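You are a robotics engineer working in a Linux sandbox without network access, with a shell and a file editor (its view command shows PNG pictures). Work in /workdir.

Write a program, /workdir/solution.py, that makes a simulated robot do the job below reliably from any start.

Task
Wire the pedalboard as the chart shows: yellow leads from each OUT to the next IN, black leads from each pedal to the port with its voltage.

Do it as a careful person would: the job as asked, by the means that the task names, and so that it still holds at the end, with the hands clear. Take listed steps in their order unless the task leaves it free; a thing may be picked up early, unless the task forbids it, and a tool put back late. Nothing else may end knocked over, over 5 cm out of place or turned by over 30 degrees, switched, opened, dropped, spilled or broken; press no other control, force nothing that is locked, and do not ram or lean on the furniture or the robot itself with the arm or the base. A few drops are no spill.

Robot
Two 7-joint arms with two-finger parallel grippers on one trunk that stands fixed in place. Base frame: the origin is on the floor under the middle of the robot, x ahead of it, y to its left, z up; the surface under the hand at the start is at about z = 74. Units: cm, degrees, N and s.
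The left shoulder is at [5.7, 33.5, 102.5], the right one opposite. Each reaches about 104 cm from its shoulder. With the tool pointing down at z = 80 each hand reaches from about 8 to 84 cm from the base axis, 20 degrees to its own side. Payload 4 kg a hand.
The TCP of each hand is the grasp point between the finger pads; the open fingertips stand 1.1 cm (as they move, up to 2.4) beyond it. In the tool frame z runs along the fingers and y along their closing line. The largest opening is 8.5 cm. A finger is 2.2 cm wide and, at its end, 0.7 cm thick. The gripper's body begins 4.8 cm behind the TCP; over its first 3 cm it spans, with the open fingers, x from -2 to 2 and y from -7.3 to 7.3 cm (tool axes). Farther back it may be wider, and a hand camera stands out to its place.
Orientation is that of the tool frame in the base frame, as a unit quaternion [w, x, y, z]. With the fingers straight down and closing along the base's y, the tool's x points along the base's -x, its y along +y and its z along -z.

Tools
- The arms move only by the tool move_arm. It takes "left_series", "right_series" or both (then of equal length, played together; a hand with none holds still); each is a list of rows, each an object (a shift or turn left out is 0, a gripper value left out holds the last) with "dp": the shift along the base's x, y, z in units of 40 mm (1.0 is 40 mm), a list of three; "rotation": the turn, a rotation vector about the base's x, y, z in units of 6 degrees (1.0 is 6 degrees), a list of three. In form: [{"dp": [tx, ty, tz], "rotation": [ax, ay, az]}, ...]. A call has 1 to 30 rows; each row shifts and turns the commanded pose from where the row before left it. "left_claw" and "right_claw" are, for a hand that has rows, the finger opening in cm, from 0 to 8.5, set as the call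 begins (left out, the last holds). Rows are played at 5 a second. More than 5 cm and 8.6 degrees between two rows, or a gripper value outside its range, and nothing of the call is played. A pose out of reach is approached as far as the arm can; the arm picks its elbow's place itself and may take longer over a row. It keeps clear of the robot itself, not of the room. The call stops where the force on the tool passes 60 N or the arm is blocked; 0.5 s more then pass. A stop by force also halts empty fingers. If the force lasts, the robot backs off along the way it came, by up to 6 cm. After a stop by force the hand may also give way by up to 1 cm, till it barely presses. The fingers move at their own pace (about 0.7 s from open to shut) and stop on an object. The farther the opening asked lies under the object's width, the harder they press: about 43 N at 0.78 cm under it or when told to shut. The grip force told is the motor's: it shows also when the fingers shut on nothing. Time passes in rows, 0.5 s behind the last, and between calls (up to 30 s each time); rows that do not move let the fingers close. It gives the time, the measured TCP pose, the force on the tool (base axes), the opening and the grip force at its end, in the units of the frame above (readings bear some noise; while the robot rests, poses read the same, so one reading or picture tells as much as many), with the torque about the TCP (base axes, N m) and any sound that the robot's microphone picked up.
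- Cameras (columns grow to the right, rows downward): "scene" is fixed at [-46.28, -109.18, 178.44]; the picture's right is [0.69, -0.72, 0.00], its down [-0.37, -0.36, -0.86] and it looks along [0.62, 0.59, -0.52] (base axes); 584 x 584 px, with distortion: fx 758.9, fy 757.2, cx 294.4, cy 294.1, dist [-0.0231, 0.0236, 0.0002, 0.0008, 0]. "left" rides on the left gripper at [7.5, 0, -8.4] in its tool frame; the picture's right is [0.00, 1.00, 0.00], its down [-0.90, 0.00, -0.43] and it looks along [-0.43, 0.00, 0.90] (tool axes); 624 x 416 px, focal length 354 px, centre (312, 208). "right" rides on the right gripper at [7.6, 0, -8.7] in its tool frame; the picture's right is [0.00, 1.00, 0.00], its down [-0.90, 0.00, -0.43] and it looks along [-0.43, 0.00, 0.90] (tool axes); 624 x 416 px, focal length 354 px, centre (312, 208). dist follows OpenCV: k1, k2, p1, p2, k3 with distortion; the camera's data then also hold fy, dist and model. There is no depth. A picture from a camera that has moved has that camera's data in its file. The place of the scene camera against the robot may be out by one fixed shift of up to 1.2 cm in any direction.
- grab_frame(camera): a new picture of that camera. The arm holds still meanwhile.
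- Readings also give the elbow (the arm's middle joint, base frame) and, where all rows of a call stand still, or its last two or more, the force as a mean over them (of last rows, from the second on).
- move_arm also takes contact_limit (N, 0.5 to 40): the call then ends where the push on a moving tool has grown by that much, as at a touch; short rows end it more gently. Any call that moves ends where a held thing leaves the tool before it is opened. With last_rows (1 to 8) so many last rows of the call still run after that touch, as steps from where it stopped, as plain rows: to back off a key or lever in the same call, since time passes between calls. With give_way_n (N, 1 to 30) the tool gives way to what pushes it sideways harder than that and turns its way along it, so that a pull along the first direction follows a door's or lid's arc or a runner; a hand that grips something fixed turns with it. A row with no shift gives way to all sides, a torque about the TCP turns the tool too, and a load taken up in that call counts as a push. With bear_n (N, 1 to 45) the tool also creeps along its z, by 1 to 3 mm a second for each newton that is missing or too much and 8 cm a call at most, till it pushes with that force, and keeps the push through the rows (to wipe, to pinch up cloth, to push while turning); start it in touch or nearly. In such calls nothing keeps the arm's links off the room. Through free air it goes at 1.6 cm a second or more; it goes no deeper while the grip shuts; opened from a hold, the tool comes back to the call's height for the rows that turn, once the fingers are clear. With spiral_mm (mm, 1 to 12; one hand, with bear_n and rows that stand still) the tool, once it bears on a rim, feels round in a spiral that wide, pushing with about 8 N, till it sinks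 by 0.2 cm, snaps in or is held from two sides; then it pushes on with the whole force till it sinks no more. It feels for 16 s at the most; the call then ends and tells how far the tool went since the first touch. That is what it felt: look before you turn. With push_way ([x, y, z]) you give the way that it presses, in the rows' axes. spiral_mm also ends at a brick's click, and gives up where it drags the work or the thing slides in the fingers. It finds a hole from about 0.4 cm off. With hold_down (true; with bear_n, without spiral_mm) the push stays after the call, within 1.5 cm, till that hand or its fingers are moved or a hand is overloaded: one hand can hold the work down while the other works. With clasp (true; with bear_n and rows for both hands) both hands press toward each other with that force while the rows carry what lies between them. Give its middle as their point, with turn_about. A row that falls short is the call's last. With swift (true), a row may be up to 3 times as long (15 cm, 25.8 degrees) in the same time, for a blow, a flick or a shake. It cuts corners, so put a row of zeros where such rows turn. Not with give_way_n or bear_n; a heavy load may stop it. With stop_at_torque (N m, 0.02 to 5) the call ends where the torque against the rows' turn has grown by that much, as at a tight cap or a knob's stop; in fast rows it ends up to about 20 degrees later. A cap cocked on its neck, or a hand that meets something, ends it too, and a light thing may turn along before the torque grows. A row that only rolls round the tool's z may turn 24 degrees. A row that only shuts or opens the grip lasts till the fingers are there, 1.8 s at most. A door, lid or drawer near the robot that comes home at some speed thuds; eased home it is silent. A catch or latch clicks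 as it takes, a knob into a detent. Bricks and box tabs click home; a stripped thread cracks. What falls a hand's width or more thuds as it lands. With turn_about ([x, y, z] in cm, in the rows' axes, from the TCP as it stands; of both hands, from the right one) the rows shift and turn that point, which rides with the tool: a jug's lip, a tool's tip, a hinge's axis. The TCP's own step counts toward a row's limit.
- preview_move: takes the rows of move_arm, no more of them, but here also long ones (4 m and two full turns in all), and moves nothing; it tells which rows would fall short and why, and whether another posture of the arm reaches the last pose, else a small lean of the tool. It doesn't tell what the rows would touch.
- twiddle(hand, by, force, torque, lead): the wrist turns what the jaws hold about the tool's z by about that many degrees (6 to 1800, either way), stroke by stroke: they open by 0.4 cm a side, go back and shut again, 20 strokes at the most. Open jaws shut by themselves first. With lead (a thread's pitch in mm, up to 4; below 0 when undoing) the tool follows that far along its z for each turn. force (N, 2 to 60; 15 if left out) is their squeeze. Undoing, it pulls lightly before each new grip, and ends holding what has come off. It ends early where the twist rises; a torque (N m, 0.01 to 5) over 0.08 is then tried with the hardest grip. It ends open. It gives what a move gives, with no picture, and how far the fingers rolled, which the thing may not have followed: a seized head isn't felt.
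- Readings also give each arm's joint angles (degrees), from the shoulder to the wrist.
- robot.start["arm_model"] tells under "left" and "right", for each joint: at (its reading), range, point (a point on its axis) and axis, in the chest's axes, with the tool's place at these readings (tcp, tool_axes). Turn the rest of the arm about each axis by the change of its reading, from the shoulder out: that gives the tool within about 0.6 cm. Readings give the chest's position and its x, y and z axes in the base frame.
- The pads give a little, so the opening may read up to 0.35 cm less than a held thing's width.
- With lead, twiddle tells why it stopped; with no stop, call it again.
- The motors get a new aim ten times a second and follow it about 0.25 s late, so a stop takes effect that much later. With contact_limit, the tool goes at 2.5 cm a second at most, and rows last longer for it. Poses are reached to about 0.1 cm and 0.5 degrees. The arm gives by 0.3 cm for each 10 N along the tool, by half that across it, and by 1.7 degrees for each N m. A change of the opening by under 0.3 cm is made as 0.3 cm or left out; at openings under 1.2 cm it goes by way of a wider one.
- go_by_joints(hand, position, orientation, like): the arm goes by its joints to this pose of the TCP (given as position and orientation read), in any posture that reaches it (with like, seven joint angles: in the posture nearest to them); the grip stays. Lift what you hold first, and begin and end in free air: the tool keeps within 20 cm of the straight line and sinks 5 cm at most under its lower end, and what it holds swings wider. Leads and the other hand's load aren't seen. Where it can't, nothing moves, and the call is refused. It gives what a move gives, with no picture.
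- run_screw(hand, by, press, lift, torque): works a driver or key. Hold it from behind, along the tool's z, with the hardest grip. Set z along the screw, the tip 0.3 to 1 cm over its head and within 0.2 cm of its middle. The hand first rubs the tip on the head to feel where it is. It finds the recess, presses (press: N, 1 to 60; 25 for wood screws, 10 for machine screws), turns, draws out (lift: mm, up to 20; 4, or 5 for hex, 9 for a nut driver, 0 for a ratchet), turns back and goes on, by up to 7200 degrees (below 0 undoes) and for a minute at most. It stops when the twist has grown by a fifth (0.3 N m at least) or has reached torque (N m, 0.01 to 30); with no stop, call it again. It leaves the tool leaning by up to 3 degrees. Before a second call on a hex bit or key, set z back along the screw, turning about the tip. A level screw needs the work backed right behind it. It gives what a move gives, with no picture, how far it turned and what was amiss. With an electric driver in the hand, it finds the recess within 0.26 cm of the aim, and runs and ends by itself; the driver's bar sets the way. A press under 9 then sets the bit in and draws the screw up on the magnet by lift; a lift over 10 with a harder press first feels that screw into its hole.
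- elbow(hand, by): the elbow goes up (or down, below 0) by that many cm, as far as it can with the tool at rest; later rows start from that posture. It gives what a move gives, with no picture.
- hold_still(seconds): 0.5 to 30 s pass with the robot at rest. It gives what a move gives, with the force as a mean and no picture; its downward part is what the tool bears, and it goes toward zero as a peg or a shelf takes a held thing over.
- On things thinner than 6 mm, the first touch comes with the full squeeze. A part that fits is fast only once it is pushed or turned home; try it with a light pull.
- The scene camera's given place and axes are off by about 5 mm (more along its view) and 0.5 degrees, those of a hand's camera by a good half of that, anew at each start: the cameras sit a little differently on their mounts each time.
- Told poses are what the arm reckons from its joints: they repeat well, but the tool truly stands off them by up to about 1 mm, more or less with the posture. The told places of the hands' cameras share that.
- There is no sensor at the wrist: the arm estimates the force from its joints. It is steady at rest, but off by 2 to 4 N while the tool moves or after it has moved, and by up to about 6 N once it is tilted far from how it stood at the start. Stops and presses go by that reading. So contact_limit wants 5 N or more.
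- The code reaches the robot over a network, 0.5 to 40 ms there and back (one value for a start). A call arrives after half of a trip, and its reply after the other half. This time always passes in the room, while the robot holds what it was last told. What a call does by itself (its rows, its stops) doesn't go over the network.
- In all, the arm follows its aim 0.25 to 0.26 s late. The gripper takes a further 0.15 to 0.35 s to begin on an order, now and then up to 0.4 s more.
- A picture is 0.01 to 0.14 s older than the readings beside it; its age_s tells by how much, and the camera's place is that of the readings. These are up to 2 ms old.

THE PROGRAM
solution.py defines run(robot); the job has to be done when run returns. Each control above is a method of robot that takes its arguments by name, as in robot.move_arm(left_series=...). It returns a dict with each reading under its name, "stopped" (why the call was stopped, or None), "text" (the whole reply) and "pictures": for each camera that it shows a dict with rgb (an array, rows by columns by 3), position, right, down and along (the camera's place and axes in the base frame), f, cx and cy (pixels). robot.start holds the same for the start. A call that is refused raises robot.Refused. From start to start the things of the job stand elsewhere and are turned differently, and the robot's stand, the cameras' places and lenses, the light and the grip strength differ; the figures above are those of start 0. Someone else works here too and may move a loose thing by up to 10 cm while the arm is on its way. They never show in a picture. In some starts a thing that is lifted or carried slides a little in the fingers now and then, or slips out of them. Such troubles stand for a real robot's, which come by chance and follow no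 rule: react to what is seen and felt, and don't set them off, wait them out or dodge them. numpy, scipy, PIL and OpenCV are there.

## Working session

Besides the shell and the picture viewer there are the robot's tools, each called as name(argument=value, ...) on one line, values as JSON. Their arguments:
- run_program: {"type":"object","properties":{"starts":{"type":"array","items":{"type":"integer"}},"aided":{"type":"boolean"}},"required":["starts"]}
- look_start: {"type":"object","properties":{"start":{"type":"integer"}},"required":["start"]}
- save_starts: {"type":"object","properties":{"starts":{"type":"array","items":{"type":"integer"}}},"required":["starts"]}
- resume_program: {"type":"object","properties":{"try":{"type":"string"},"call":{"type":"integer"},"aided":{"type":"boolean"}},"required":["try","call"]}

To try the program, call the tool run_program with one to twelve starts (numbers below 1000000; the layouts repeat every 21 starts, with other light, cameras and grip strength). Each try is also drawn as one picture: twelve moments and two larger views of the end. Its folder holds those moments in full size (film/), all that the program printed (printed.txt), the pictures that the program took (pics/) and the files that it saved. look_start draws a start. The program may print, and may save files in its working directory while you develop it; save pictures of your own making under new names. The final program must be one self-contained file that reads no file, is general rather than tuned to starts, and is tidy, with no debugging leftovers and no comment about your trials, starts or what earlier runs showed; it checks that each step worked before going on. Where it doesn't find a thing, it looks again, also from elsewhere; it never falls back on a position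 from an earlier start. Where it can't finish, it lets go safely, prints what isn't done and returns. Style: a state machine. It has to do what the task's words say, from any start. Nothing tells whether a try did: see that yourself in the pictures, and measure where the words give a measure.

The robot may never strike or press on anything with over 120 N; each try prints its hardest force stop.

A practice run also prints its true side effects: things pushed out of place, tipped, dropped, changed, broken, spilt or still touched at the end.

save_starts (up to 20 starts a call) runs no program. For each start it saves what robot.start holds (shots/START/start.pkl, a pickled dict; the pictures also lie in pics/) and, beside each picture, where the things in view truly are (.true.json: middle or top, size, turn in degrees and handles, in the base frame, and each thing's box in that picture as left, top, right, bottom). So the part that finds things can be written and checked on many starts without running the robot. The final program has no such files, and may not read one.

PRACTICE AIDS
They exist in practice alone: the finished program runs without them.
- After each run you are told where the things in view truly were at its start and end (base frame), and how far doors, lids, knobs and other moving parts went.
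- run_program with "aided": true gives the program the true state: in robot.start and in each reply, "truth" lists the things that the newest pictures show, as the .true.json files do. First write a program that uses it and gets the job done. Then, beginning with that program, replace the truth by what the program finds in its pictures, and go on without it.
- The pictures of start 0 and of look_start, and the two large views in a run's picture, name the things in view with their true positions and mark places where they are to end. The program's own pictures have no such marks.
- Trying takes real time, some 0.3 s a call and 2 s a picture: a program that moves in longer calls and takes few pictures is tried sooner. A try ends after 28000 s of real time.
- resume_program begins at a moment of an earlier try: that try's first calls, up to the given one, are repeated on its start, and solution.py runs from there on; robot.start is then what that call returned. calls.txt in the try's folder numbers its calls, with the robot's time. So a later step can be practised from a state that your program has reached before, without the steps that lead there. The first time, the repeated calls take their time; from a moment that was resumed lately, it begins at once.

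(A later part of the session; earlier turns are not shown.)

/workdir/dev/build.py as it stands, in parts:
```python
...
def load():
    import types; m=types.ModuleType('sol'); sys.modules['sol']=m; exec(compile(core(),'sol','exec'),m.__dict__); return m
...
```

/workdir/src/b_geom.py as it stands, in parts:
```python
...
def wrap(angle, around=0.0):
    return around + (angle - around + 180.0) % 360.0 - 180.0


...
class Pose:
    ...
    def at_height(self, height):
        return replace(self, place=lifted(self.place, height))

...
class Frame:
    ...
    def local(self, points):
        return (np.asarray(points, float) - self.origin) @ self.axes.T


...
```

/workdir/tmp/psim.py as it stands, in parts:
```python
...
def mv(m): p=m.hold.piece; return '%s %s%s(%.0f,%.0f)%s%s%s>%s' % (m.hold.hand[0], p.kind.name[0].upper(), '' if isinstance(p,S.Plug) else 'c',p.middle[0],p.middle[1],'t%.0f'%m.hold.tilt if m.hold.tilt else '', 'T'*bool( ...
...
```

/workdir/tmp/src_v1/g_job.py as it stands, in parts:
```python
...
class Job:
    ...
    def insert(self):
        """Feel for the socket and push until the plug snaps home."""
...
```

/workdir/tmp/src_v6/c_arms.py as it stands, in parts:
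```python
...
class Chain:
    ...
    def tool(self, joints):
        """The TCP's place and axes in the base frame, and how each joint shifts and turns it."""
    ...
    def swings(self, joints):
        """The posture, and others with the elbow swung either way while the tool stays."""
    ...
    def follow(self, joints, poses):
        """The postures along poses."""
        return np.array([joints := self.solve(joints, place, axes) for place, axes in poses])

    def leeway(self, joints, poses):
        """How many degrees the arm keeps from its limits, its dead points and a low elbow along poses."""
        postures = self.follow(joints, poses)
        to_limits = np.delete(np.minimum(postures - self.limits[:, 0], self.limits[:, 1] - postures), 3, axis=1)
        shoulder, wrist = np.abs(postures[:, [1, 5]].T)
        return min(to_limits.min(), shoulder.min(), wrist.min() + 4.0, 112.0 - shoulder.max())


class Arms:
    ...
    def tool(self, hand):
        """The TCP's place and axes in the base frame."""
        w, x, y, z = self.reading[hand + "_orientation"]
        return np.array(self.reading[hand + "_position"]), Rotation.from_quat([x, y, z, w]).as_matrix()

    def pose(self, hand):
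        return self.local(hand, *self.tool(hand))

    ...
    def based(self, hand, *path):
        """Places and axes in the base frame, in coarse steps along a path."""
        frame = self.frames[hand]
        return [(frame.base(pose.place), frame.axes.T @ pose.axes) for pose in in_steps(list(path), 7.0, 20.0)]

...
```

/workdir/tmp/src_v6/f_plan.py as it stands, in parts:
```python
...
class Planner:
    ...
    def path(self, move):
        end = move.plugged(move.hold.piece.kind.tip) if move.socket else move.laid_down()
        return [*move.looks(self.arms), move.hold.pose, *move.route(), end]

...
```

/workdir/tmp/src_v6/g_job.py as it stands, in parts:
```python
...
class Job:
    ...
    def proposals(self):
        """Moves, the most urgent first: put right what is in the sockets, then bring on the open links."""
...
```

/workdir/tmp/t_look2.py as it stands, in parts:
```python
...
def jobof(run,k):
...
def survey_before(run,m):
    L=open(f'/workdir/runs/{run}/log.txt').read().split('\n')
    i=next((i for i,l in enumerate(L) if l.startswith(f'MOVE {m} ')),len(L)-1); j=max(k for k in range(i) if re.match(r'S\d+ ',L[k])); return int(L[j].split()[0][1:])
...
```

View /workdir/tmp/v.png

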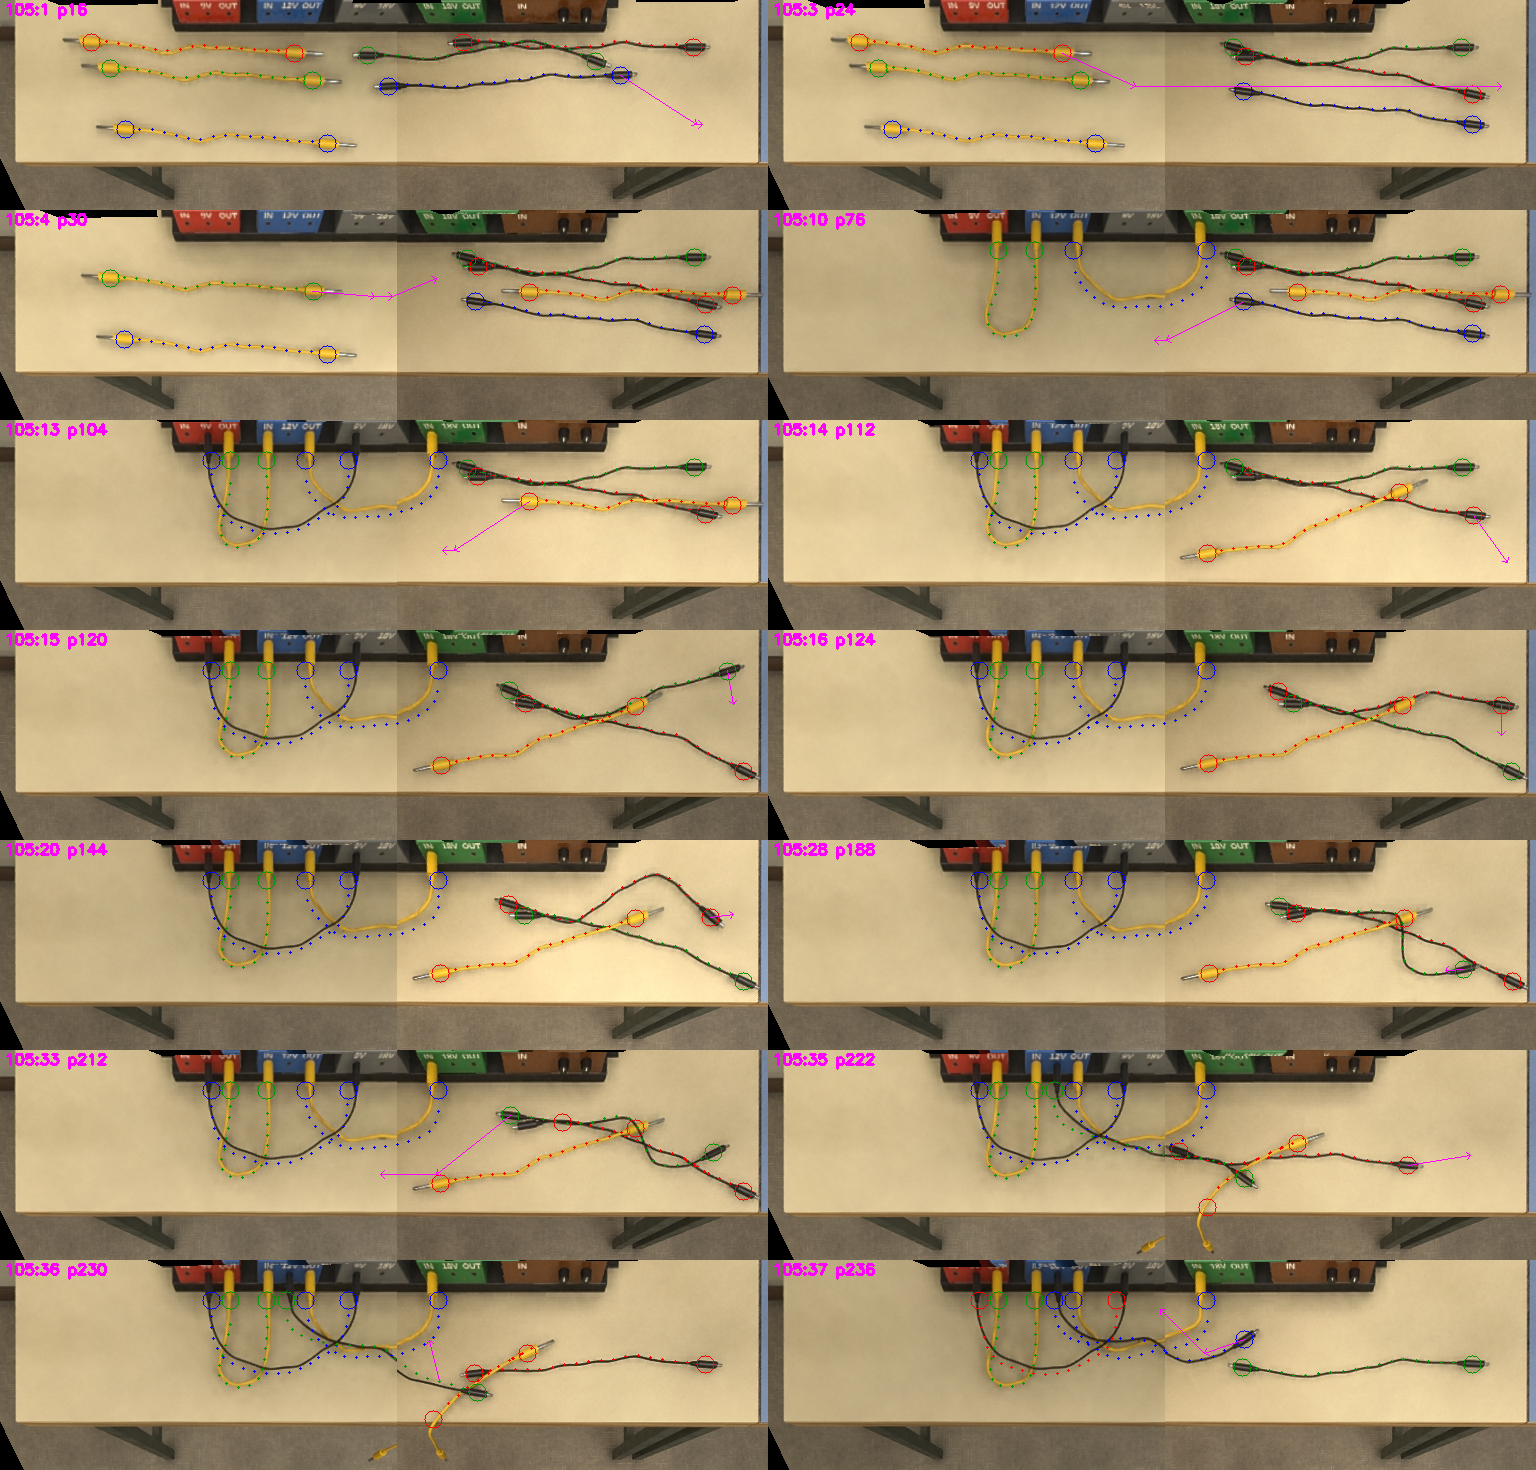

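```bash
cd /workdir; python3 tmp/sv.py 022_start111:4,14,15,16,19,25,30,31,34,36,40,46
```

```text
(no output)
```

View /workdir/tmp/v.png

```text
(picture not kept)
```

```bash
cd /workdir; cat tmp/rdbg.py tmp/psim.py
```

```text
"""rdbg.py run move: options of the first open link in a real survey"""
import sys; sys.path.insert(0,'/workdir/tmp')
from t_look2 import *
from psim import mv
run=sys.argv[1]
for m in sys.argv[2:]:
    job=jobof(run,survey_before(run,int(m)))
    P=job.planner; links=job.open_links; sh=P.share_out(links)
    for l in links: print(l, l in sh and ([S.np.round(p.middle[:2],1) for p in sh[l].plugs], P.way_out(sh[l],links[:links.index(l)])))
    link=links[0]; lead=sh[link]; plug,socket,side=P.next_plug(lead,link); print(plug.middle,socket,side,'mire',P.mire(lead,plug.middle))
    for name,o in (('seat',P.seatings(lead,plug,socket,side)),('stage',P.stagings(lead,plug,socket,side)),('clear',P.clearings(lead,plug)),('drag',P.drags(lead,plug))):
        o=sorted(o,key=lambda x:x[0]); print(name,len(o),[('%.1f'%c,mv(m),P.is_clear(m)) for c,m in o[:4]])
    print([mv(m) for m in S.itertools.islice(job.proposals(),6)])
"""Offline kinematic test of the planner: psim.py [-v] layouts..."""
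import sys; sys.path.insert(0,'/workdir/tmp')
from dat import *
import json,types,time
from dataclasses import replace
from scipy.optimize import brentq
def sockets():
    d=dict(board().sockets)
    for p,v in zip(S.PEDALS,('9V','12V','18V')): d[p,'power']=S.Socket(p,v,d[p,'power'].v)
    return d
def resample(P):
    s=np.r_[0,np.cumsum(np.linalg.norm(np.diff(P,axis=0),axis=1))]; t=np.linspace(0,s[-1],int(round(s[-1]))+1)
    return np.stack([np.interp(t,s,P[:,i]) for i in range(3)],1)
def curve(kind,a,b):
    t=np.linspace(0,1,60)[:,None]
    def B(k): return (1-t)**3*a.rear+3*(1-t)**2*t*(a.rear-k*a.axis)+3*(1-t)*t*t*(b.rear-k*b.axis)+t**3*b.rear
    L=lambda k:np.linalg.norm(np.diff(B(k),axis=0),axis=1).sum()-kind.cable_length
    k=8.0 if not(a.socket or b.socket) else (brentq(L,0.5,60) if L(0.5)<0 else 3.0)
    P=resample(B(k)); n=len(P); rise=np.zeros(n)
    for p,away in ((a,np.arange(n)),(b,np.arange(n)[::-1])): rise=np.maximum(rise,bool(p.socket)*np.cos(np.minimum(away,16)*np.pi/32)**2)
    P[:,2]=kind.cable_radius+rise*(4.1-kind.cable_radius); return P
def lead(kind,a,b): return S.Lead(kind,[a,b],curve(kind,a,b))
def lying(kind,p,yaw): return S.Plug(kind,S.lifted(np.array(p,float),kind.radius),float(yaw))
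OFF={0:-2.5,1:-7.5,2:-2.5,3:-7.5,4:-7.5,5:-12.5,7:-7.5,8:-12.5,9:2.5,10:-2.5,11:2.5,12:-7.5,13:-7.5,14:-2.5,15:-17.5,16:-7.5,17:-7.5,18:-7.5,19:-17.5,20:-7.5}
def setup(n):
    st=pickle.load(open(f'/workdir/shots/{n}/start.pkl','rb')); T=json.load(open(glob.glob(f'/workdir/shots/{n}/pics/*scene*.true.json')[0]))
    T=T if isinstance(T,list) else T.get('things',T)
    F=S.Frame(np.array([70.8,OFF[n],74.0]),0.0) if n!=6 else S.Frame(S.Frame(np.array([63.5,36.6,74.0]),44.9).base([0,11.43,0]),44.9)
    job=S.Job(types.SimpleNamespace(start=st)); job.arms.frames={h:F for h in S.HANDS}
    job.sockets=sockets(); B=job.board=S.Board(job.sockets); B.front,B.left,B.right=-21,57.3,-62.4; job.links=S.list_links(job.sockets,['red','blue','green','brown'])
    P=[t for t in T if 'plug' in t['name']]; leads=[]
    C=np.array([t for t in T if 'lead' in t['name']][-1]['corners']); e=C[0],C[np.argmax(S.gap(C,C[0]))]; d=S.unit(e[0]-e[1])
    P+=[dict(name='power plug',centre=e[i]+s*2.5*d,yaw=S.bearing(d)-90) for i,s in ((0,1),(1,-1))]
    for a,b in zip(P[::2],P[1::2]):
        kind=S.PATCH if 'patch' in a['name'] else S.POWER; ca,cb=F.local(a['centre']),F.local(b['centre']); pl=[]
        for t,c,o in ((a,ca,cb),(b,cb,ca)):
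            yaw=t['yaw']+90-F.yaw
            if S.heading(yaw)@(c-o)<0: yaw-=180
            pl.append(lying(kind,c-S.heading(yaw)*(kind.tip-1)/2,S.wrap(yaw)))
        leads.append(lead(kind,*pl))
    return job,leads
def apply(job,leads,m):
    p=m.hold.piece; L=min((l for l in leads if l.kind is p.kind),key=lambda l:S.gap(l.beads[:,:3],p.middle).min()); k=L.kind; length=k.cable_length+5.1
    places=[pl for pl,_ in m.stations]; held=min(L.plugs,key=lambda q:S.gap(q.middle,p.middle)+99*(bool(q.socket) and not p.socket)); job.plugged.pop(p.socket,None); far=L.far_plug(held); behind=S.gap(held.middle,p.middle)
    if m.socket:
        new=S.Plug.seated(k,m.socket); job.plugged[m.socket]=0.0
        if not far.socket:
            tail=S.trail(L,far.middle,p.middle,*places[:3]); head=np.array([-15.0,m.socket.v,0]); tail=tail.copy(); tail[0]=0.7*tail[0]-0.3*16; d=S.unit(S.lifted(tail-head,0)); far=lying(k,head+d*(length-8.5),S.bearing(d))
    elif behind>9 and not far.socket or (isinstance(p,S.Plug) and abs(S.wrap(m.stations[-1][1]-p.yaw))<1e-6):
        d=S.lifted(places[-1]-p.middle,0); new=lying(k,held.middle+d,held.yaw); far=far if far.socket else lying(k,far.middle+d*[0.6,1,0],far.yaw)
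    else:
        yaw=m.stations[-1][1]
        if S.heading(p.yaw)@held.axis<0: yaw+=180
        new=lying(k,places[-1]+behind*S.heading(yaw),S.wrap(yaw))
        if not far.socket:
            tail=S.trail(L,far.middle,p.middle,*places); d=S.unit(S.lifted(tail-places[-1],0)); far=lying(k,places[-1]+d*(length-behind),S.bearing(d))
    leads[leads.index(L)]=lead(k,new,far)
def mv(m): p=m.hold.piece; return '%s %s%s(%.0f,%.0f)%s%s%s>%s' % (m.hold.hand[0], p.kind.name[0].upper(), '' if isinstance(p,S.Plug) else 'c',p.middle[0],p.middle[1],'t%.0f'%m.hold.tilt if m.hold.tilt else '', 'T'*bool(m.hold.turn), 'R'*bool(m.hold.roll), m.socket and '%s%s'%(m.socket.box[:3],m.socket.label) or '(%.0f,%.0f)'%tuple(m.stations[-1][0][:2]))
def render(job,leads):
    im=np.full((130,500,3),225,np.uint8); C=lambda p:(int((58-p[1])*4.1),int((9-p[0])*4.1))
    for lo,hi in job.board.boxes: cv2.rectangle(im,C(lo),C(hi),(150,150,150),-1)
    cv2.line(im,C((-21,58)),C((-21,-63)),(0,0,0))
    for l in leads:
        col=(0,170,230) if l.kind is S.PATCH else (0,0,0)
        for a,b in zip(l.course,l.course[1:]): cv2.line(im,C(a),C(b),col,1)
        for p in l.plugs: cv2.line(im,C(p.at(-1.5)),C(p.at(1.5)),col,4); cv2.line(im,C(p.rear),C(p.tip),col,1)
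    return im
def play(n,limit=32):
    job,leads=setup(n); out=[]; ims=[render(job,leads)]
    while job.open_links and len(out)<limit:
        job.planner=S.Planner(job.arms,job.board,leads,job.made,job.setbacks); job.tried.append(job.open_links[0])
        m=next(job.proposals(),None)
        if m is None: out.append('STUCK'); break
        out.append(mv(m)); job.made.append(m); apply(job,leads,m); job.moved=getattr(job,'moved',None); ims.append(render(job,leads)); cv2.putText(ims[-1],out[-1],(4,14),0,.45,(200,0,0))
    return out,ims,job
if __name__=='__main__':
    v='-v' in sys.argv; ns=[int(a) for a in sys.argv[1:] if a[0]!='-'] or range(21)
    for n in ns:
        out,ims,job=play(n); print(n,len(out),'open',len(job.open_links),'cable',sum('c(' in o for o in out),' | '.join(out) if v else '',flush=True)
    while len(ims)%3: ims.append(ims[0]*0)
    cv2.imwrite('/workdir/tmp/v.png',np.vstack([np.hstack(ims[i:i+3]) for i in range(0,len(ims),3)]))
```

```bash
cd /workdir; python3 tmp/rdbg.py 022_start111 14 15 36 43 2>&1 | cut -c1-420; awk '/MOVE 14 /,/MOVE 15 /' runs/022_start111/log.txt | grep -E "preview|REFUSED|PLAN" | cut -c1-260; awk '/MOVE 35 /,/MOVE 37 /' runs/022_start111/log.txt | grep -E "preview|REFUSED|PLAN" | cut -c1-260
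```

```text
black lead between grey 18V and green 18V ([array([-13.3, -47.8]), array([ -6.1, -11.4])], (0.0, None))
yellow lead between green OUT and brown IN ([array([-10.2, -16.5]), array([-10.6, -49.1])], (0.0, None))
[ -6.09 -11.42   0.55] grey 18V 1.0 mire 0.0
seat 64 [('6.0', 'l B(-6,-11)t28>gre18V', False), ('6.3', 'l B(-6,-11)t28>gre18V', False), ('6.6', 'l B(-6,-11)t28>gre18V', False), ('7.3', 'l B(-6,-11)t28>gre18V', False)]
stage 26 [('14.3', 'l B(-6,-11)>(-15,-7)', True), ('15.0', 'l B(-6,-11)t-12>(-15,-7)', True), ('15.4', 'l B(-6,-11)T>(-15,-7)', True), ('16.1', 'l B(-6,-11)t12T>(-15,-7)', True)]
clear 129 [('38.2', 'l Y(-10,-17)t-12>(-16,-1)', True), ('38.5', 'l Y(-10,-17)t-24>(-16,-1)', True), ('38.9', 'l Y(-10,-17)>(-16,-1)', True), ('39.1', 'l Y(-10,-17)t-34>(-16,-1)', True)]
drag 11 [('36.2', 'l Bc(-12,-44)t-44T>(-14,-46)', True), ('71.9', 'l Bc(-12,-42)t-34T>(-13,-44)', True), ('72.9', 'l Bc(-11,-40)t-34T>(-13,-42)', True), ('73.1', 'l Bc(-12,-42)t-44T>(-13,-44)', True)]
['l B(-6,-11)>(-15,-7)', 'l B(-6,-11)t-12>(-15,-7)', 'l B(-6,-11)T>(-15,-7)', 'l B(-6,-11)t12T>(-15,-7)', 'l B(-6,-11)R>(-15,-7)', 'l B(-6,-11)TR>(-15,-7)']
black lead between grey 18V and green 18V ([array([-12.6, -43.4]), array([-15.6,  -7. ])], (0.0, None))
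yellow lead between green OUT and brown IN ([array([-10.4, -16.4]), array([-10.9, -48.9])], (0.0, None))
[-15.65  -6.95   0.55] grey 18V 1.0 mire 0.0
seat 64 [('0.0', 'l B(-16,-7)t12>gre18V', True), ('0.3', 'l B(-16,-7)t12>gre18V', True), ('0.6', 'l B(-16,-7)t12>gre18V', True), ('1.1', 'l B(-16,-7)t12>gre18V', True)]
stage 57 [('12.1', 'l B(-16,-7)>(-16,2)', True), ('12.8', 'l B(-16,-7)t12>(-16,2)', True), ('12.8', 'l B(-16,-7)t-12>(-16,2)', True), ('13.1', 'l B(-16,-7)T>(-16,2)', True)]
clear 172 [('36.0', 'l Y(-11,-49)t-44T>(-7,-48)', True), ('37.7', 'l Y(-11,-49)t-34T>(-7,-45)', True), ('42.4', 'l Y(-10,-16)>(-7,-16)', True), ('43.1', 'l Y(-10,-16)t12>(-7,-16)', True)]
drag 10 [('63.2', 'l B(-13,-43)t-34T>(-15,-46)', True), ('63.8', 'l B(-13,-43)t-44T>(-15,-46)', True), ('69.4', 'l Bc(-11,-35)t24>(-14,-38)', True), ('70.3', 'l Bc(-11,-35)t-24T>(-14,-38)', True)]
['l B(-16,-7)t12>gre18V', 'l B(-16,-7)t12>gre18V', 'l B(-16,-7)t12>gre18V', 'l B(-16,-7)t12>gre18V', 'l B(-16,-7)t20>gre18V', 'l B(-16,-7)t20>gre18V']
yellow lead between green OUT and brown IN ([array([-10.4, -12.9]), array([ -6.8, -45.2])], (0.0, None))
[-10.41 -12.93   0.7 ] green OUT 1.0 mire 0.0
seat 8 [('0.0', 'l Y(-10,-13)t12>greOUT', False), ('1.5', 'l Y(-10,-13)t20>greOUT', True), ('2.0', 'l Y(-10,-13)t6>greOUT', False), ('6.0', 'l Y(-10,-13)t28>greOUT', False)]
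stage 116 [('10.2', 'l Y(-10,-13)>(-13,-12)', True), ('10.9', 'l Y(-10,-13)t12>(-13,-12)', True), ('10.9', 'l Y(-10,-13)t-12>(-13,-12)', True), ('11.2', 'l Y(-10,-13)T>(-13,-12)', True)]
clear 0 []
drag 116 [('24.3', 'l Y(-7,-45)t-44T>(-9,-49)', True), ('27.4', 'l Yc(-9,-37)t24>(-10,-41)', True), ('28.3', 'l Yc(-10,-35)t24>(-10,-39)', True), ('28.4', 'l Yc(-8,-41)t-34T>(-8,-45)', True)]
['l Y(-10,-13)t20>greOUT', 'l Y(-10,-13)>(-13,-12)', 'l Y(-10,-13)t12>(-13,-12)', 'l Y(-10,-13)t-12>(-13,-12)', 'l Y(-10,-13)T>(-13,-12)', 'l Y(-10,-13)t24>(-13,-12)']
yellow lead between green OUT and brown IN ([array([ -7.5, -17.7]), array([ -5. , -50.1])], (0.0, None))
[ -7.5  -17.75   0.7 ] green OUT 1.0 mire 0.0
seat 8 [('0.0', 'l Y(-8,-18)t12>greOUT', False), ('2.0', 'l Y(-8,-18)t6>greOUT', False), ('inf', 'l Y(-8,-18)t20>greOUT', False), ('inf', 'l Y(-8,-18)t28>greOUT', False)]
stage 60 [('10.2', 'l Y(-8,-18)>(-10,-16)', True), ('10.9', 'l Y(-8,-18)t12>(-10,-16)', True), ('10.9', 'l Y(-8,-18)t-12>(-10,-16)', True), ('11.2', 'l Y(-8,-18)T>(-10,-16)', True)]
clear 0 []
drag 0 []
['l Y(-8,-18)>(-10,-16)', 'l Y(-8,-18)t12>(-10,-16)', 'l Y(-8,-18)t-12>(-10,-16)', 'l Y(-8,-18)T>(-10,-16)', 'l Y(-8,-18)t-24>(-10,-16)', 'l Y(-8,-18)t12T>(-10,-16)']
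SURVEY -> PLAN cpu 1.8 
PLAN -> LOOK cpu 5.6 
SURVEY -> PLAN cpu 2.1 
PLAN -> LOOK cpu 1.2 
SURVEY -> PLAN cpu 2.0 
PLAN -> LOOK cpu 1.0 
```

```bash
cd /workdir; sed -n 1,30p tmp/t_look2.py | cut -c1-260; cat > tmp/rprep.py <<'EOF'
import sys; sys.path.insert(0,'/workdir/tmp')
from t_look2 import *
from psim import mv
run=sys.argv[1]
for m in sys.argv[2:]:
    n=survey_before(run,int(m)); job=jobof(run,n); D=pickle.load(open(f'/workdir/runs/{run}/s{n:03d}.pkl','rb'))
    arms=job.arms; arms.reading.update(pickle.load(open(f'/workdir/runs/{run}/p{D["n"]-1:03d}.pkl','rb'))['reading'])
    for move in S.itertools.islice(job.proposals(),1):
        hand=move.hold.hand; path=job.planner.path(move); chain=arms.chains[hand]; here=arms.pose(hand); joints=np.array(arms.reading[hand+'_joint angles'])
        print(m,mv(move),'joints',joints.round(),'present %.1f'%chain.leeway(joints,arms.based(hand,here,*path)))
        above,work=path[0].at_height(S.SWING_H),np.array(S.WORK_POSTURE,float)
        there=chain.follow(work,arms.based(hand,arms.local(hand,*chain.tool(work)[:2]),above))[-1]
        for start,posture in ((here,joints),(above,there)):
            poses=arms.based(hand,start,*path); L=[(chain.leeway(s,poses),s) for s in chain.swings(posture)]
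            print('  ',[round(l) for l,_ in L]); b=max(L,key=lambda x:x[0])[1]; Q=chain.follow(b,poses); print('   best',b.round(),'min',Q.min(0).round(),'max',Q.max(0).round(),'end',Q[-1].round())
print(chain.limits.T)
EOF
python3 tmp/rprep.py 022_start111 15 36 44; grep -n "go_b" runs/022_start111/log.txt | cut -c1-170; grep -n "go_b" runs/021_start90/log.txt | cut -c1-170
```

```text
"""why LOOK failed: replays the LOOK pictures of each failed LOOK"""
import sys,re,types; sys.path.insert(0,'/workdir/tmp')
from dat import *
from t_look import truth
from dataclasses import replace
def jobof(run,k):
    D=pickle.load(open(f'/workdir/runs/{run}/s{k:03d}.pkl','rb'))
    st={'arm_model':D['arm_model'],'chest position':D['chest']}
    job=S.Job(types.SimpleNamespace(start=st)); a=job.arms
    a.frames={h:S.Frame(np.array(o),y) for h,(o,y) in D['frames'].items()}; a.mounts=D['mounts']
    job.sockets={k:S.Socket(k[0],l,v) for k,(l,v) in D['sockets'].items()}; B=job.board=S.Board(job.sockets); B.front,B.left,B.right=D['edges']; B.edges_known=True
    job.links=S.list_links(job.sockets,['red','blue','green','brown'])
    so=lambda k:k and next(s for s in job.sockets.values() if (s.box,s.label)==tuple(k))
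    job.plugged={so(k):x for k,x in D['plugged'].items()}
    K={k.name:k for k in S.KINDS}
    leads=[S.Lead(K[l['plugs'][0]['kind']],[S.Plug(K[p['kind']],p['middle'],p['yaw'],p['pitch'],p['match'],so(p['socket'])) for p in l['plugs']],l['course']) for l in D['leads']]
    job.tried=[None if i is None else job.links[i] for i in D['tried']]
    job.planner=S.Planner(a,B,leads,job.made,job.setbacks); job.D=D
    return job
def survey_before(run,m):
    L=open(f'/workdir/runs/{run}/log.txt').read().split('\n')
    i=next((i for i,l in enumerate(L) if l.startswith(f'MOVE {m} ')),len(L)-1); j=max(k for k in range(i) if re.match(r'S\d+ ',L[k])); return int(L[j].split()[0][1:])
if __name__=='__main__':
  for run in sys.argv[1:]:
    T=open(f'runs/{run}/log.txt').read().split('MOVE ')[1:]
    for t in T:
        if 'LOOK -> LET_GO' not in t: continue
        g=re.match(r'(\d+) (\w+) (\w+) (Plug|Piece)\((\S+) (\S+) (\S+) y(\S+) p.*?tilt(\S+) turn(\S+) roll(\S+)',t)
        if not g: continue
        P=[int(x) for x in re.findall(r'pic (\d+)',t[:t.index('LOOK -> LET_GO')])]; job=jobof(run,survey_before(run,int(g[1])))
15 l B(-16,-7)t12>gre18V joints [  -0.  -22.    8.  105. -172.  -91.  -36.] present 1.0
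   [1, -3, -10, -52, -69, -86, -100, -2, -13, -27, -41, -54, -10]
   best [  -0.  -22.    8.  105. -172.  -91.  -36.] min [ -27.  -22.  -32.   81. -173.  -91. -170.] max [  13.   51.    8.  110. -130.  -35.  -36.] end [ -27.   41.  -29.  107. -131.  -36.  -80.]
   [-8, 0, 2, -8, -20, -33, -46, -17, -25, -32, -38, -42, -43]
   best [  18.   32.   -6.   55. -173. -105. -163.] min [ -23.   32.  -24.   55. -173. -105. -166.] max [  18.   50.   -4.  110. -137.  -32.  -74.] end [ -23.   39.  -22.  107. -138.  -33.  -74.]
36 l Y(-10,-13)t20>greOUT joints [-114.   34. -145.  104. -153. -102.  -74.] present -40.0
   [-40, -25, -12, -13, -29, -47, -77, -49, 1, -6, -13, -19, -23]
   best [ -85.   44. -147.  104. -147. -115. -100.] min [ -85.   20. -147.   44. -148. -115. -174.] max [   9.   69.  -36.  107. -108.  -60. -101.] end [ -16.   57.  -48.   88. -109.  -60. -104.]
   [-26, -22, -20, -19, -18, -17, -15, -30, -32, -38, -52, -62, -70]
   best [  21.   63. -128.    8.  -48. -139. -160.] min [  27.   49. -141.  -95.  -42. -132. -149.] max [  47.   75. -119.   -9.  -23.  -33.  -38.] end [  35.   53. -141.  -90.  -24.  -35.  -38.]
44 l Y(-9,-13)t20>greOUT joints [  -8.  -22.    4.  104. -174.  -90.  -33.] present 0.8
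   [1, -3, -8, -55, -74, -94, -111, 2, -10, -23, -37, -52, -12]
   best [   9.  -23.   13.  105. -169.  -92.  -41.] min [   2.  -23.  -14.   40. -173.  -99. -162.] max [  19.   66.   13.  107. -137.  -40.  -41.] end [   2.   48.  -13.   88. -138.  -41.  -87.]
   [-13, -12, -12, -12, -26, -42, -57, -14, -16, -19, -21, -24, -26]
   best [  20.   65.   10.  -11. -184. -144. -159.] min [   9.   42.   -2.    6. -184. -129. -157.] max [  23.   66.   13.   94. -149.  -35.  -78.] end [   9.   47.   -2.   89. -150.  -37.  -78.]
[[-175. -126. -175.    2. -175. -117. -175.]
 [ 175.  126.  175.  145.  175.  117.  175.]]
1:   #1 t=9.4 go_b l[43.96 35.96 31.98] [0 0 0] op8.53 F[2 0 -1] q[-57 37 -92 91 -143 -90 -36]   
2:   #2 t=21.9 go_b r[44.02 -35.96 32.02] [0 0 0] op8.53 F[-2 0 -2] q[-57 37 -91 91 -143 -90 -35]   
40:   #27 t=44.7 go_b l[-24.96 24.74 40.94] [0 8 0] op8.53 F[1 1 -1] q[-101 38 -144 104 -149 -107 -85]   
72:   #44 t=81.9 go_b l[-25.03 24.63 40.94] [0 8 0] op1.89 F[1 2 0] q[-139 27 -150 104 -160 -95 -55]   
110:   #67 t=129.3 go_b l[-25.04 12.67 40.96] [0 8 0] op1.36 F[1 1 1] q[-92 20 -126 96 -156 -94 -78]   
142:   #84 t=185.6 go_b l[-25. 24.53 41.03] [0 8 0] op1.32 F[2 -1 0] q[-126 30 -146 104 -156 -98 -64]   
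221:   #126 t=274.2 go_b l[-21.78 15.2 36. ] [85 20 0] op2.25 F[-1 2 -1] q[-20 6 -33 95 -164 -96 -142]   
268:   #152 t=321.7 go_b l[-24.95 24.58 40.97] [0 8 0] op2.25 F[0 -1 -1] q[35 -27 23 105 -162 -95 -56]   
314:   #177 t=365.7 go_b l[-25.1 24.62 40.99] [0 8 0] op2.29 F[0 1 0] q[56 -32 29 105 -157 -101 -70]   
359:   #202 t=416.0 go_b l[-25.05 24.75 40.92] [0 9 0] op2.25 F[1 0 0] q[5 -23 10 105 -170 -91 -40]   
399:   #224 t=468.1 go_b l[-25.05 24.73 41.07] [0 8 0] op1.89 F[1 1 2] q[-96 40 -145 104 -148 -110 -90]   
429:   #241 t=507.6 go_b l[-25.02 24.64 40.99] [0 8 0] op1.89 F[-1 1 -2] q[-119 32 -145 104 -154 -100 -69]   
468:   REFUSED go_by_joints it found no way there; nothing moved
469:   REFUSED go_by_joints it found no way there; nothing moved
470:   REFUSED go_by_joints it found no way there; nothing moved
471:   REFUSED go_by_joints it found no way there; nothing moved
472:   #267 t=553.6 go_b l[-21.49 -10.23 36.01] [86 6 0] op1.89 F[0 1 0] q[6 29 -27 61 -165 -98 -160]   
510:   #288 t=603.1 go_b l[-24.95 24.63 40.96] [0 8 0] op1.89 F[0 -1 0] q[-114 34 -144 104 -153 -102 -74]   
548:   #310 t=650.3 go_b l[-13.05 -10.25 36.01] [79 0 0] op1.91 F[0 0 0] q[-5 32 -30 57 -165 -94 -144]   
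576:   #327 t=697.4 go_b l[-17.39 -16.31 36.03] [88 0 0] op1.95 F[1 0 0] q[7 36 -24 49 -166 -98 -158]   
604:   #344 t=736.0 go_b l[-15.17 -20.84 36.01] [-92 0 0] op2.25 F[2 0 -1] q[10 47 -32 29 -156 -107 22]   
632:   #361 t=778.7 go_b l[-25.03 24.73 41.07] [0 8 0] op1.36 F[0 0 -1] q[-97 40 -145 104 -149 -109 -89]   
659:   #377 t=812.0 go_b l[-25.03 24.7 40.97] [0 8 0] op1.36 F[0 1 0] q[-114 34 -145 104 -152 -102 -74]   
686:   #393 t=856.7 go_b l[-16.82 -13.9 36.02] [75 0 0] op1.36 F[0 0 -1] q[2 34 -29 54 -164 -96 -146]   
714:   #410 t=895.0 go_b l[-25.04 24.72 41.1 ] [0 8 0] op2.25 F[1 0 0] q[59 -33 30 105 -156 -102 -72]   
741:   #426 t=937.3 go_b l[-16.72 -17.27 35.99] [91 0 0] op1.41 F[1 -2 -1] q[8 38 -23 45 -166 -99 -160]   
769:   #443 t=978.8 go_b l[-25.05 24.53 40.91] [0 8 0] op2.25 F[0 2 1] q[73 -38 31 105 -152 -107 -84]   
823:   #475 t=1053.7 go_b l[-19.18 -13.63 36. ] [96 0 0] op2.25 F[0 1 0] q[5 31 -24 58 -168 -94 -166]   
850:   #491 t=1091.9 go_b l[-24.98 24.54 41.04] [0 8 0] op1.36 F[0 2 0] q[59 -33 30 105 -156 -102 -73]   
905:   #524 t=1164.0 go_b l[-25.01 24.59 40.92] [0 8 0] op1.95 F[2 -1 0] q[65 -35 30 105 -154 -104 -77]   
963:   #560 t=1243.0 go_b l[-24.95 33.62 40.93] [0 8 0] op1.95 F[2 0 0] q[18 -33 25 106 -161 -98 -37]   
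1001:   #582 t=1290.9 go_b l[-24.93 24.65 41.02] [0 7 0] op1.89 F[1 0 -1] q[80 -41 31 105 -151 -110 -90]   
1029:   #599 t=1334.8 go_b l[-18.34 -6.08 36.04] [81 0 10] op2.25 F[-1 0 2] q[-18 32 -48 64 -166 -98 -152]   
1350:   #795 t=1751.1 go_b l[-14.42 -18.59 36. ] [95 0 0] op1.41 F[1 0 0] q[8 43 -24 36 -164 -103 -162]   
1377:   #812 t=1789.6 go_b l[-24.79 24.57 41.02] [0 8 0] op2.25 F[2 2 0] q[55 -32 29 105 -157 -100 -70]   
1:   #1 t=10.2 go_b l[43.97 36.03 32.04] [0 0 0] op8.52 F[4 1 0] q[-57 37 -92 91 -143 -90 -35]   
2:   #2 t=20.7 go_b r[44. -36. 32.01] [0 0 0] op8.52 F[-1 2 -1] q[-57 37 -92 91 -143 -90 -35]   
41:   #28 t=47.3 go_b l[-25.08 30.11 40.95] [0 8 0] op8.52 F[1 0 1] q[-103 38 -145 104 -150 -107 -84]   
73:   #45 t=85.4 go_b l[-24.94 30.18 41.06] [0 8 0] op1.96 F[0 0 2] q[-126 30 -146 104 -156 -98 -64]   
136:   #78 t=177.7 go_b l[-25.08 30.02 41.05] [0 8 0] op1.32 F[1 -1 1] q[-127 30 -146 104 -157 -98 -63]   
215:   #120 t=268.6 go_b l[-21.79 20.97 36.03] [83 20 0] op2.24 F[0 0 1] q[-22 5 -34 96 -164 -95 -140]   
262:   #146 t=314.4 go_b l[-24.96 30.06 40.94] [0 8 0] op2.24 F[0 -1 2] q[-131 29 -147 104 -157 -97 -61]   
308:   #171 t=359.0 go_b l[-25. 30.04 41.03] [0 8 0] op2.24 F[0 0 2] q[-114 34 -145 104 -153 -102 -74]   
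354:   #197 t=414.0 go_b l[-21.75 6.71 36.05] [84 12 0] op2.24 F[0 1 0] q[-7 18 -33 79 -165 -96 -154]   
394:   #219 t=465.0 go_b l[-25.02 30.09 41. ] [0 8 0] op1.96 F[0 -1 3] q[-96 40 -145 104 -148 -110 -90]   
424:   #236 t=504.9 go_b l[-24.92 30.17 40.92] [0 8 0] op1.96 F[0 0 2] q[-116 33 -145 104 -153 -101 -72]   
462:   REFUSED go_by_joints it found no way there; nothing moved
463:   REFUSED go_by_joints it found no way there; nothing moved
464:   REFUSED go_by_joints it found no way there; nothing moved
465:   REFUSED go_by_joints it found no way there; nothing moved
466:   REFUSED go_by_joints it found no way there; nothing moved
467:   #262 t=553.5 go_b l[-21.87 -3.8 36.04] [86 6 0] op1.96 F[0 0 0] q[4 28 -28 64 -165 -97 -160]   
506:   #284 t=605.4 go_b l[-24.99 30.09 41.02] [0 8 0] op1.96 F[0 0 3] q[-113 34 -145 104 -152 -103 -75]   
544:   #306 t=654.8 go_b l[-13.78 -7.94 35.98] [78 12 0] op1.96 F[1 0 0] q[13 42 -10 37 -165 -111 -141]   
582:   #328 t=713.0 go_b l[-19.81 -26.83 36.03] [94 -44 0] op1.96 F[3 2 2] q[-6 30 -40 79 -169 -34 -168]   
610:   REFUSED go_by_joints it found no way there; nothing moved
611:   #346 t=752.1 go_b l[-24.94 30.08 40.96] [0 8 0] op2.24 F[1 0 2] q[-114 34 -145 104 -153 -102 -74]   
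675:   REFUSED go_by_joints it found no way there; nothing moved
676:   #385 t=835.0 go_b l[-24.98 30.1 41.12] [0 8 0] op1.96 F[1 0 0] q[66 -36 30 105 -154 -104 -78]   
703:   #402 t=871.0 go_b l[-25.1 30.04 41.05] [0 8 0] op2.20 F[0 1 2] q[10 -23 13 105 -169 -92 -41]   
746:   #428 t=919.9 go_b l[-24.96 30.07 41.08] [0 9 0] op2.24 F[0 0 3] q[80 -40 30 105 -150 -110 -90]   
```

```bash
cd /workdir; grep -c "go_b" runs/02[12]_*/log.txt | sed 's/runs.//;s/.log.txt//' | tr '\n' ' '; echo; cat > tmp/rprep2.py <<'EOF'
import sys; sys.path.insert(0,'/workdir/tmp')
from t_look2 import *
from psim import mv
run=sys.argv[1]
WF=lambda q:S.wrap(q*[1,1,1,1,1,-1,1]+[0,0,0,0,180,0,180]); SF=lambda q:S.wrap(q*[1,-1,1,1,1,1,1]+[180,0,180,0,0,0,0])
for m in sys.argv[2:]:
    n=survey_before(run,int(m)); job=jobof(run,n); D=job.D
    arms=job.arms; arms.reading.update(pickle.load(open(f'/workdir/runs/{run}/p{D["n"]-1:03d}.pkl','rb'))['reading'])
    for move in S.itertools.islice(job.proposals(),1):
        hand=move.hold.hand; path=job.planner.path(move); chain=arms.chains[hand]; here=arms.pose(hand); joints=np.array(arms.reading[hand+'_joint angles'])
        out='%s %s present %.0f'%(m,mv(move),chain.leeway(joints,arms.based(hand,here,*path)))
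        above=path[0].at_height(S.SWING_H); there=chain.follow(joints,arms.based(hand,here,above))[-1]
        for start,posture in ((here,joints),(above,there)):
            poses=arms.based(hand,start,*path); sw=list(chain.swings(posture)); out+=' |'
            for f in (S.wrap,WF,SF,lambda q:WF(SF(q))):
                out+=' %.0f'%max(chain.leeway(f(s),poses) for s in sw)
        print(out,flush=True)
EOF
python3 tmp/rprep2.py 022_start111 1 3 4 5 6 7 8 9 10 11 12 13 14 15 29 33 36 44; python3 tmp/rprep2.py 021_start90 14 17 19 20
```

```text
021_start44:5 021_start47:6 021_start49:5 021_start50:5 021_start52:5 021_start54:5 021_start74:5 021_start76:5 021_start79:6 021_start83:6 021_start84:2 021_start90:26 022_start105:6 022_start111:35 022_start59:4 022_start61:5 022_start64:5 022_start66:6 022_start67:4 022_start72:4 022_start77:6 022_start78:4 022_start81:5 022_start95:2 
1 l B(-7,-45)t-44T>(-13,-48) present -107 | 9 9 1 13 | 26 26 39 39
3 l Yc(-5,17)t24>(-10,-41) present 8 | 17 -8 0 -9 | 29 8 4 4
4 l Y(-12,9)t12>greIN present 9 | 17 8 16 8 | 26 7 24 7
5 l Y(-15,47)>(-9,59) present 13 | 19 19 17 21 | 19 19 20 26
6 l Y(-14,19)t12>bluOUT present -30 | -1 4 3 10 | 1 1 1 9
7 l Y(-15,27)t12>bluIN present -12 | 13 4 15 -17 | 18 7 20 -8
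8 l Y(-16,46)t12>redOUT present 9 | 15 15 16 16 | 18 18 20 20
9 l B(-14,3)t12>red9V present -26 | 3 9 -1 5 | 16 19 5 17
10 l B(-13,-32)t-34T>(-16,-46) present -89 | 5 11 4 5 | 31 31 36 36
11 l B(-13,0)t12>gre9V present 11 | 16 7 15 8 | 30 9 29 9
12 l B(-14,-9)t12>blu12V present -43 | -3 1 2 5 | -2 -21 8 12
13 l B(-15,-10)t12>gre12V present 10 | 16 9 14 8 | 25 14 26 14
14 l B(-6,-11)>(-15,-7) present -62 | -2 10 4 6 | 18 18 19 24
15 l B(-16,-7)t12>gre18V present 1 | 5 4 4 2 | 7 12 5 5
29 l B(-16,17)t6>gre18V present -17 | 1 5 -3 -5 | -2 21 -2 19
33 l B(-16,-21)t12>gre18V present 14 | 14 3 12 3 | 29 4 15 4
36 l Y(-10,-13)t20>greOUT present -40 | 1 9 2 6 | -22 -22 -18 -18
44 l Y(-9,-13)t20>greOUT present 1 | 3 10 2 10 | -15 -15 -16 -16
14 l B(-6,-7)t12>gre18V present -47 | -4 9 2 7 | 1 0 5 7
17 l B(-13,-20)t12>gre18V present 16 | 16 3 9 2 | 27 3 16 3
19 l Y(-12,-6)t20>greOUT present -28 | 4 9 3 10 | -6 -6 -7 -6
20 l Y(-19,-29)t20>broIN present -2 | 15 -3 13 -3 | 34 -2 30 -2
```

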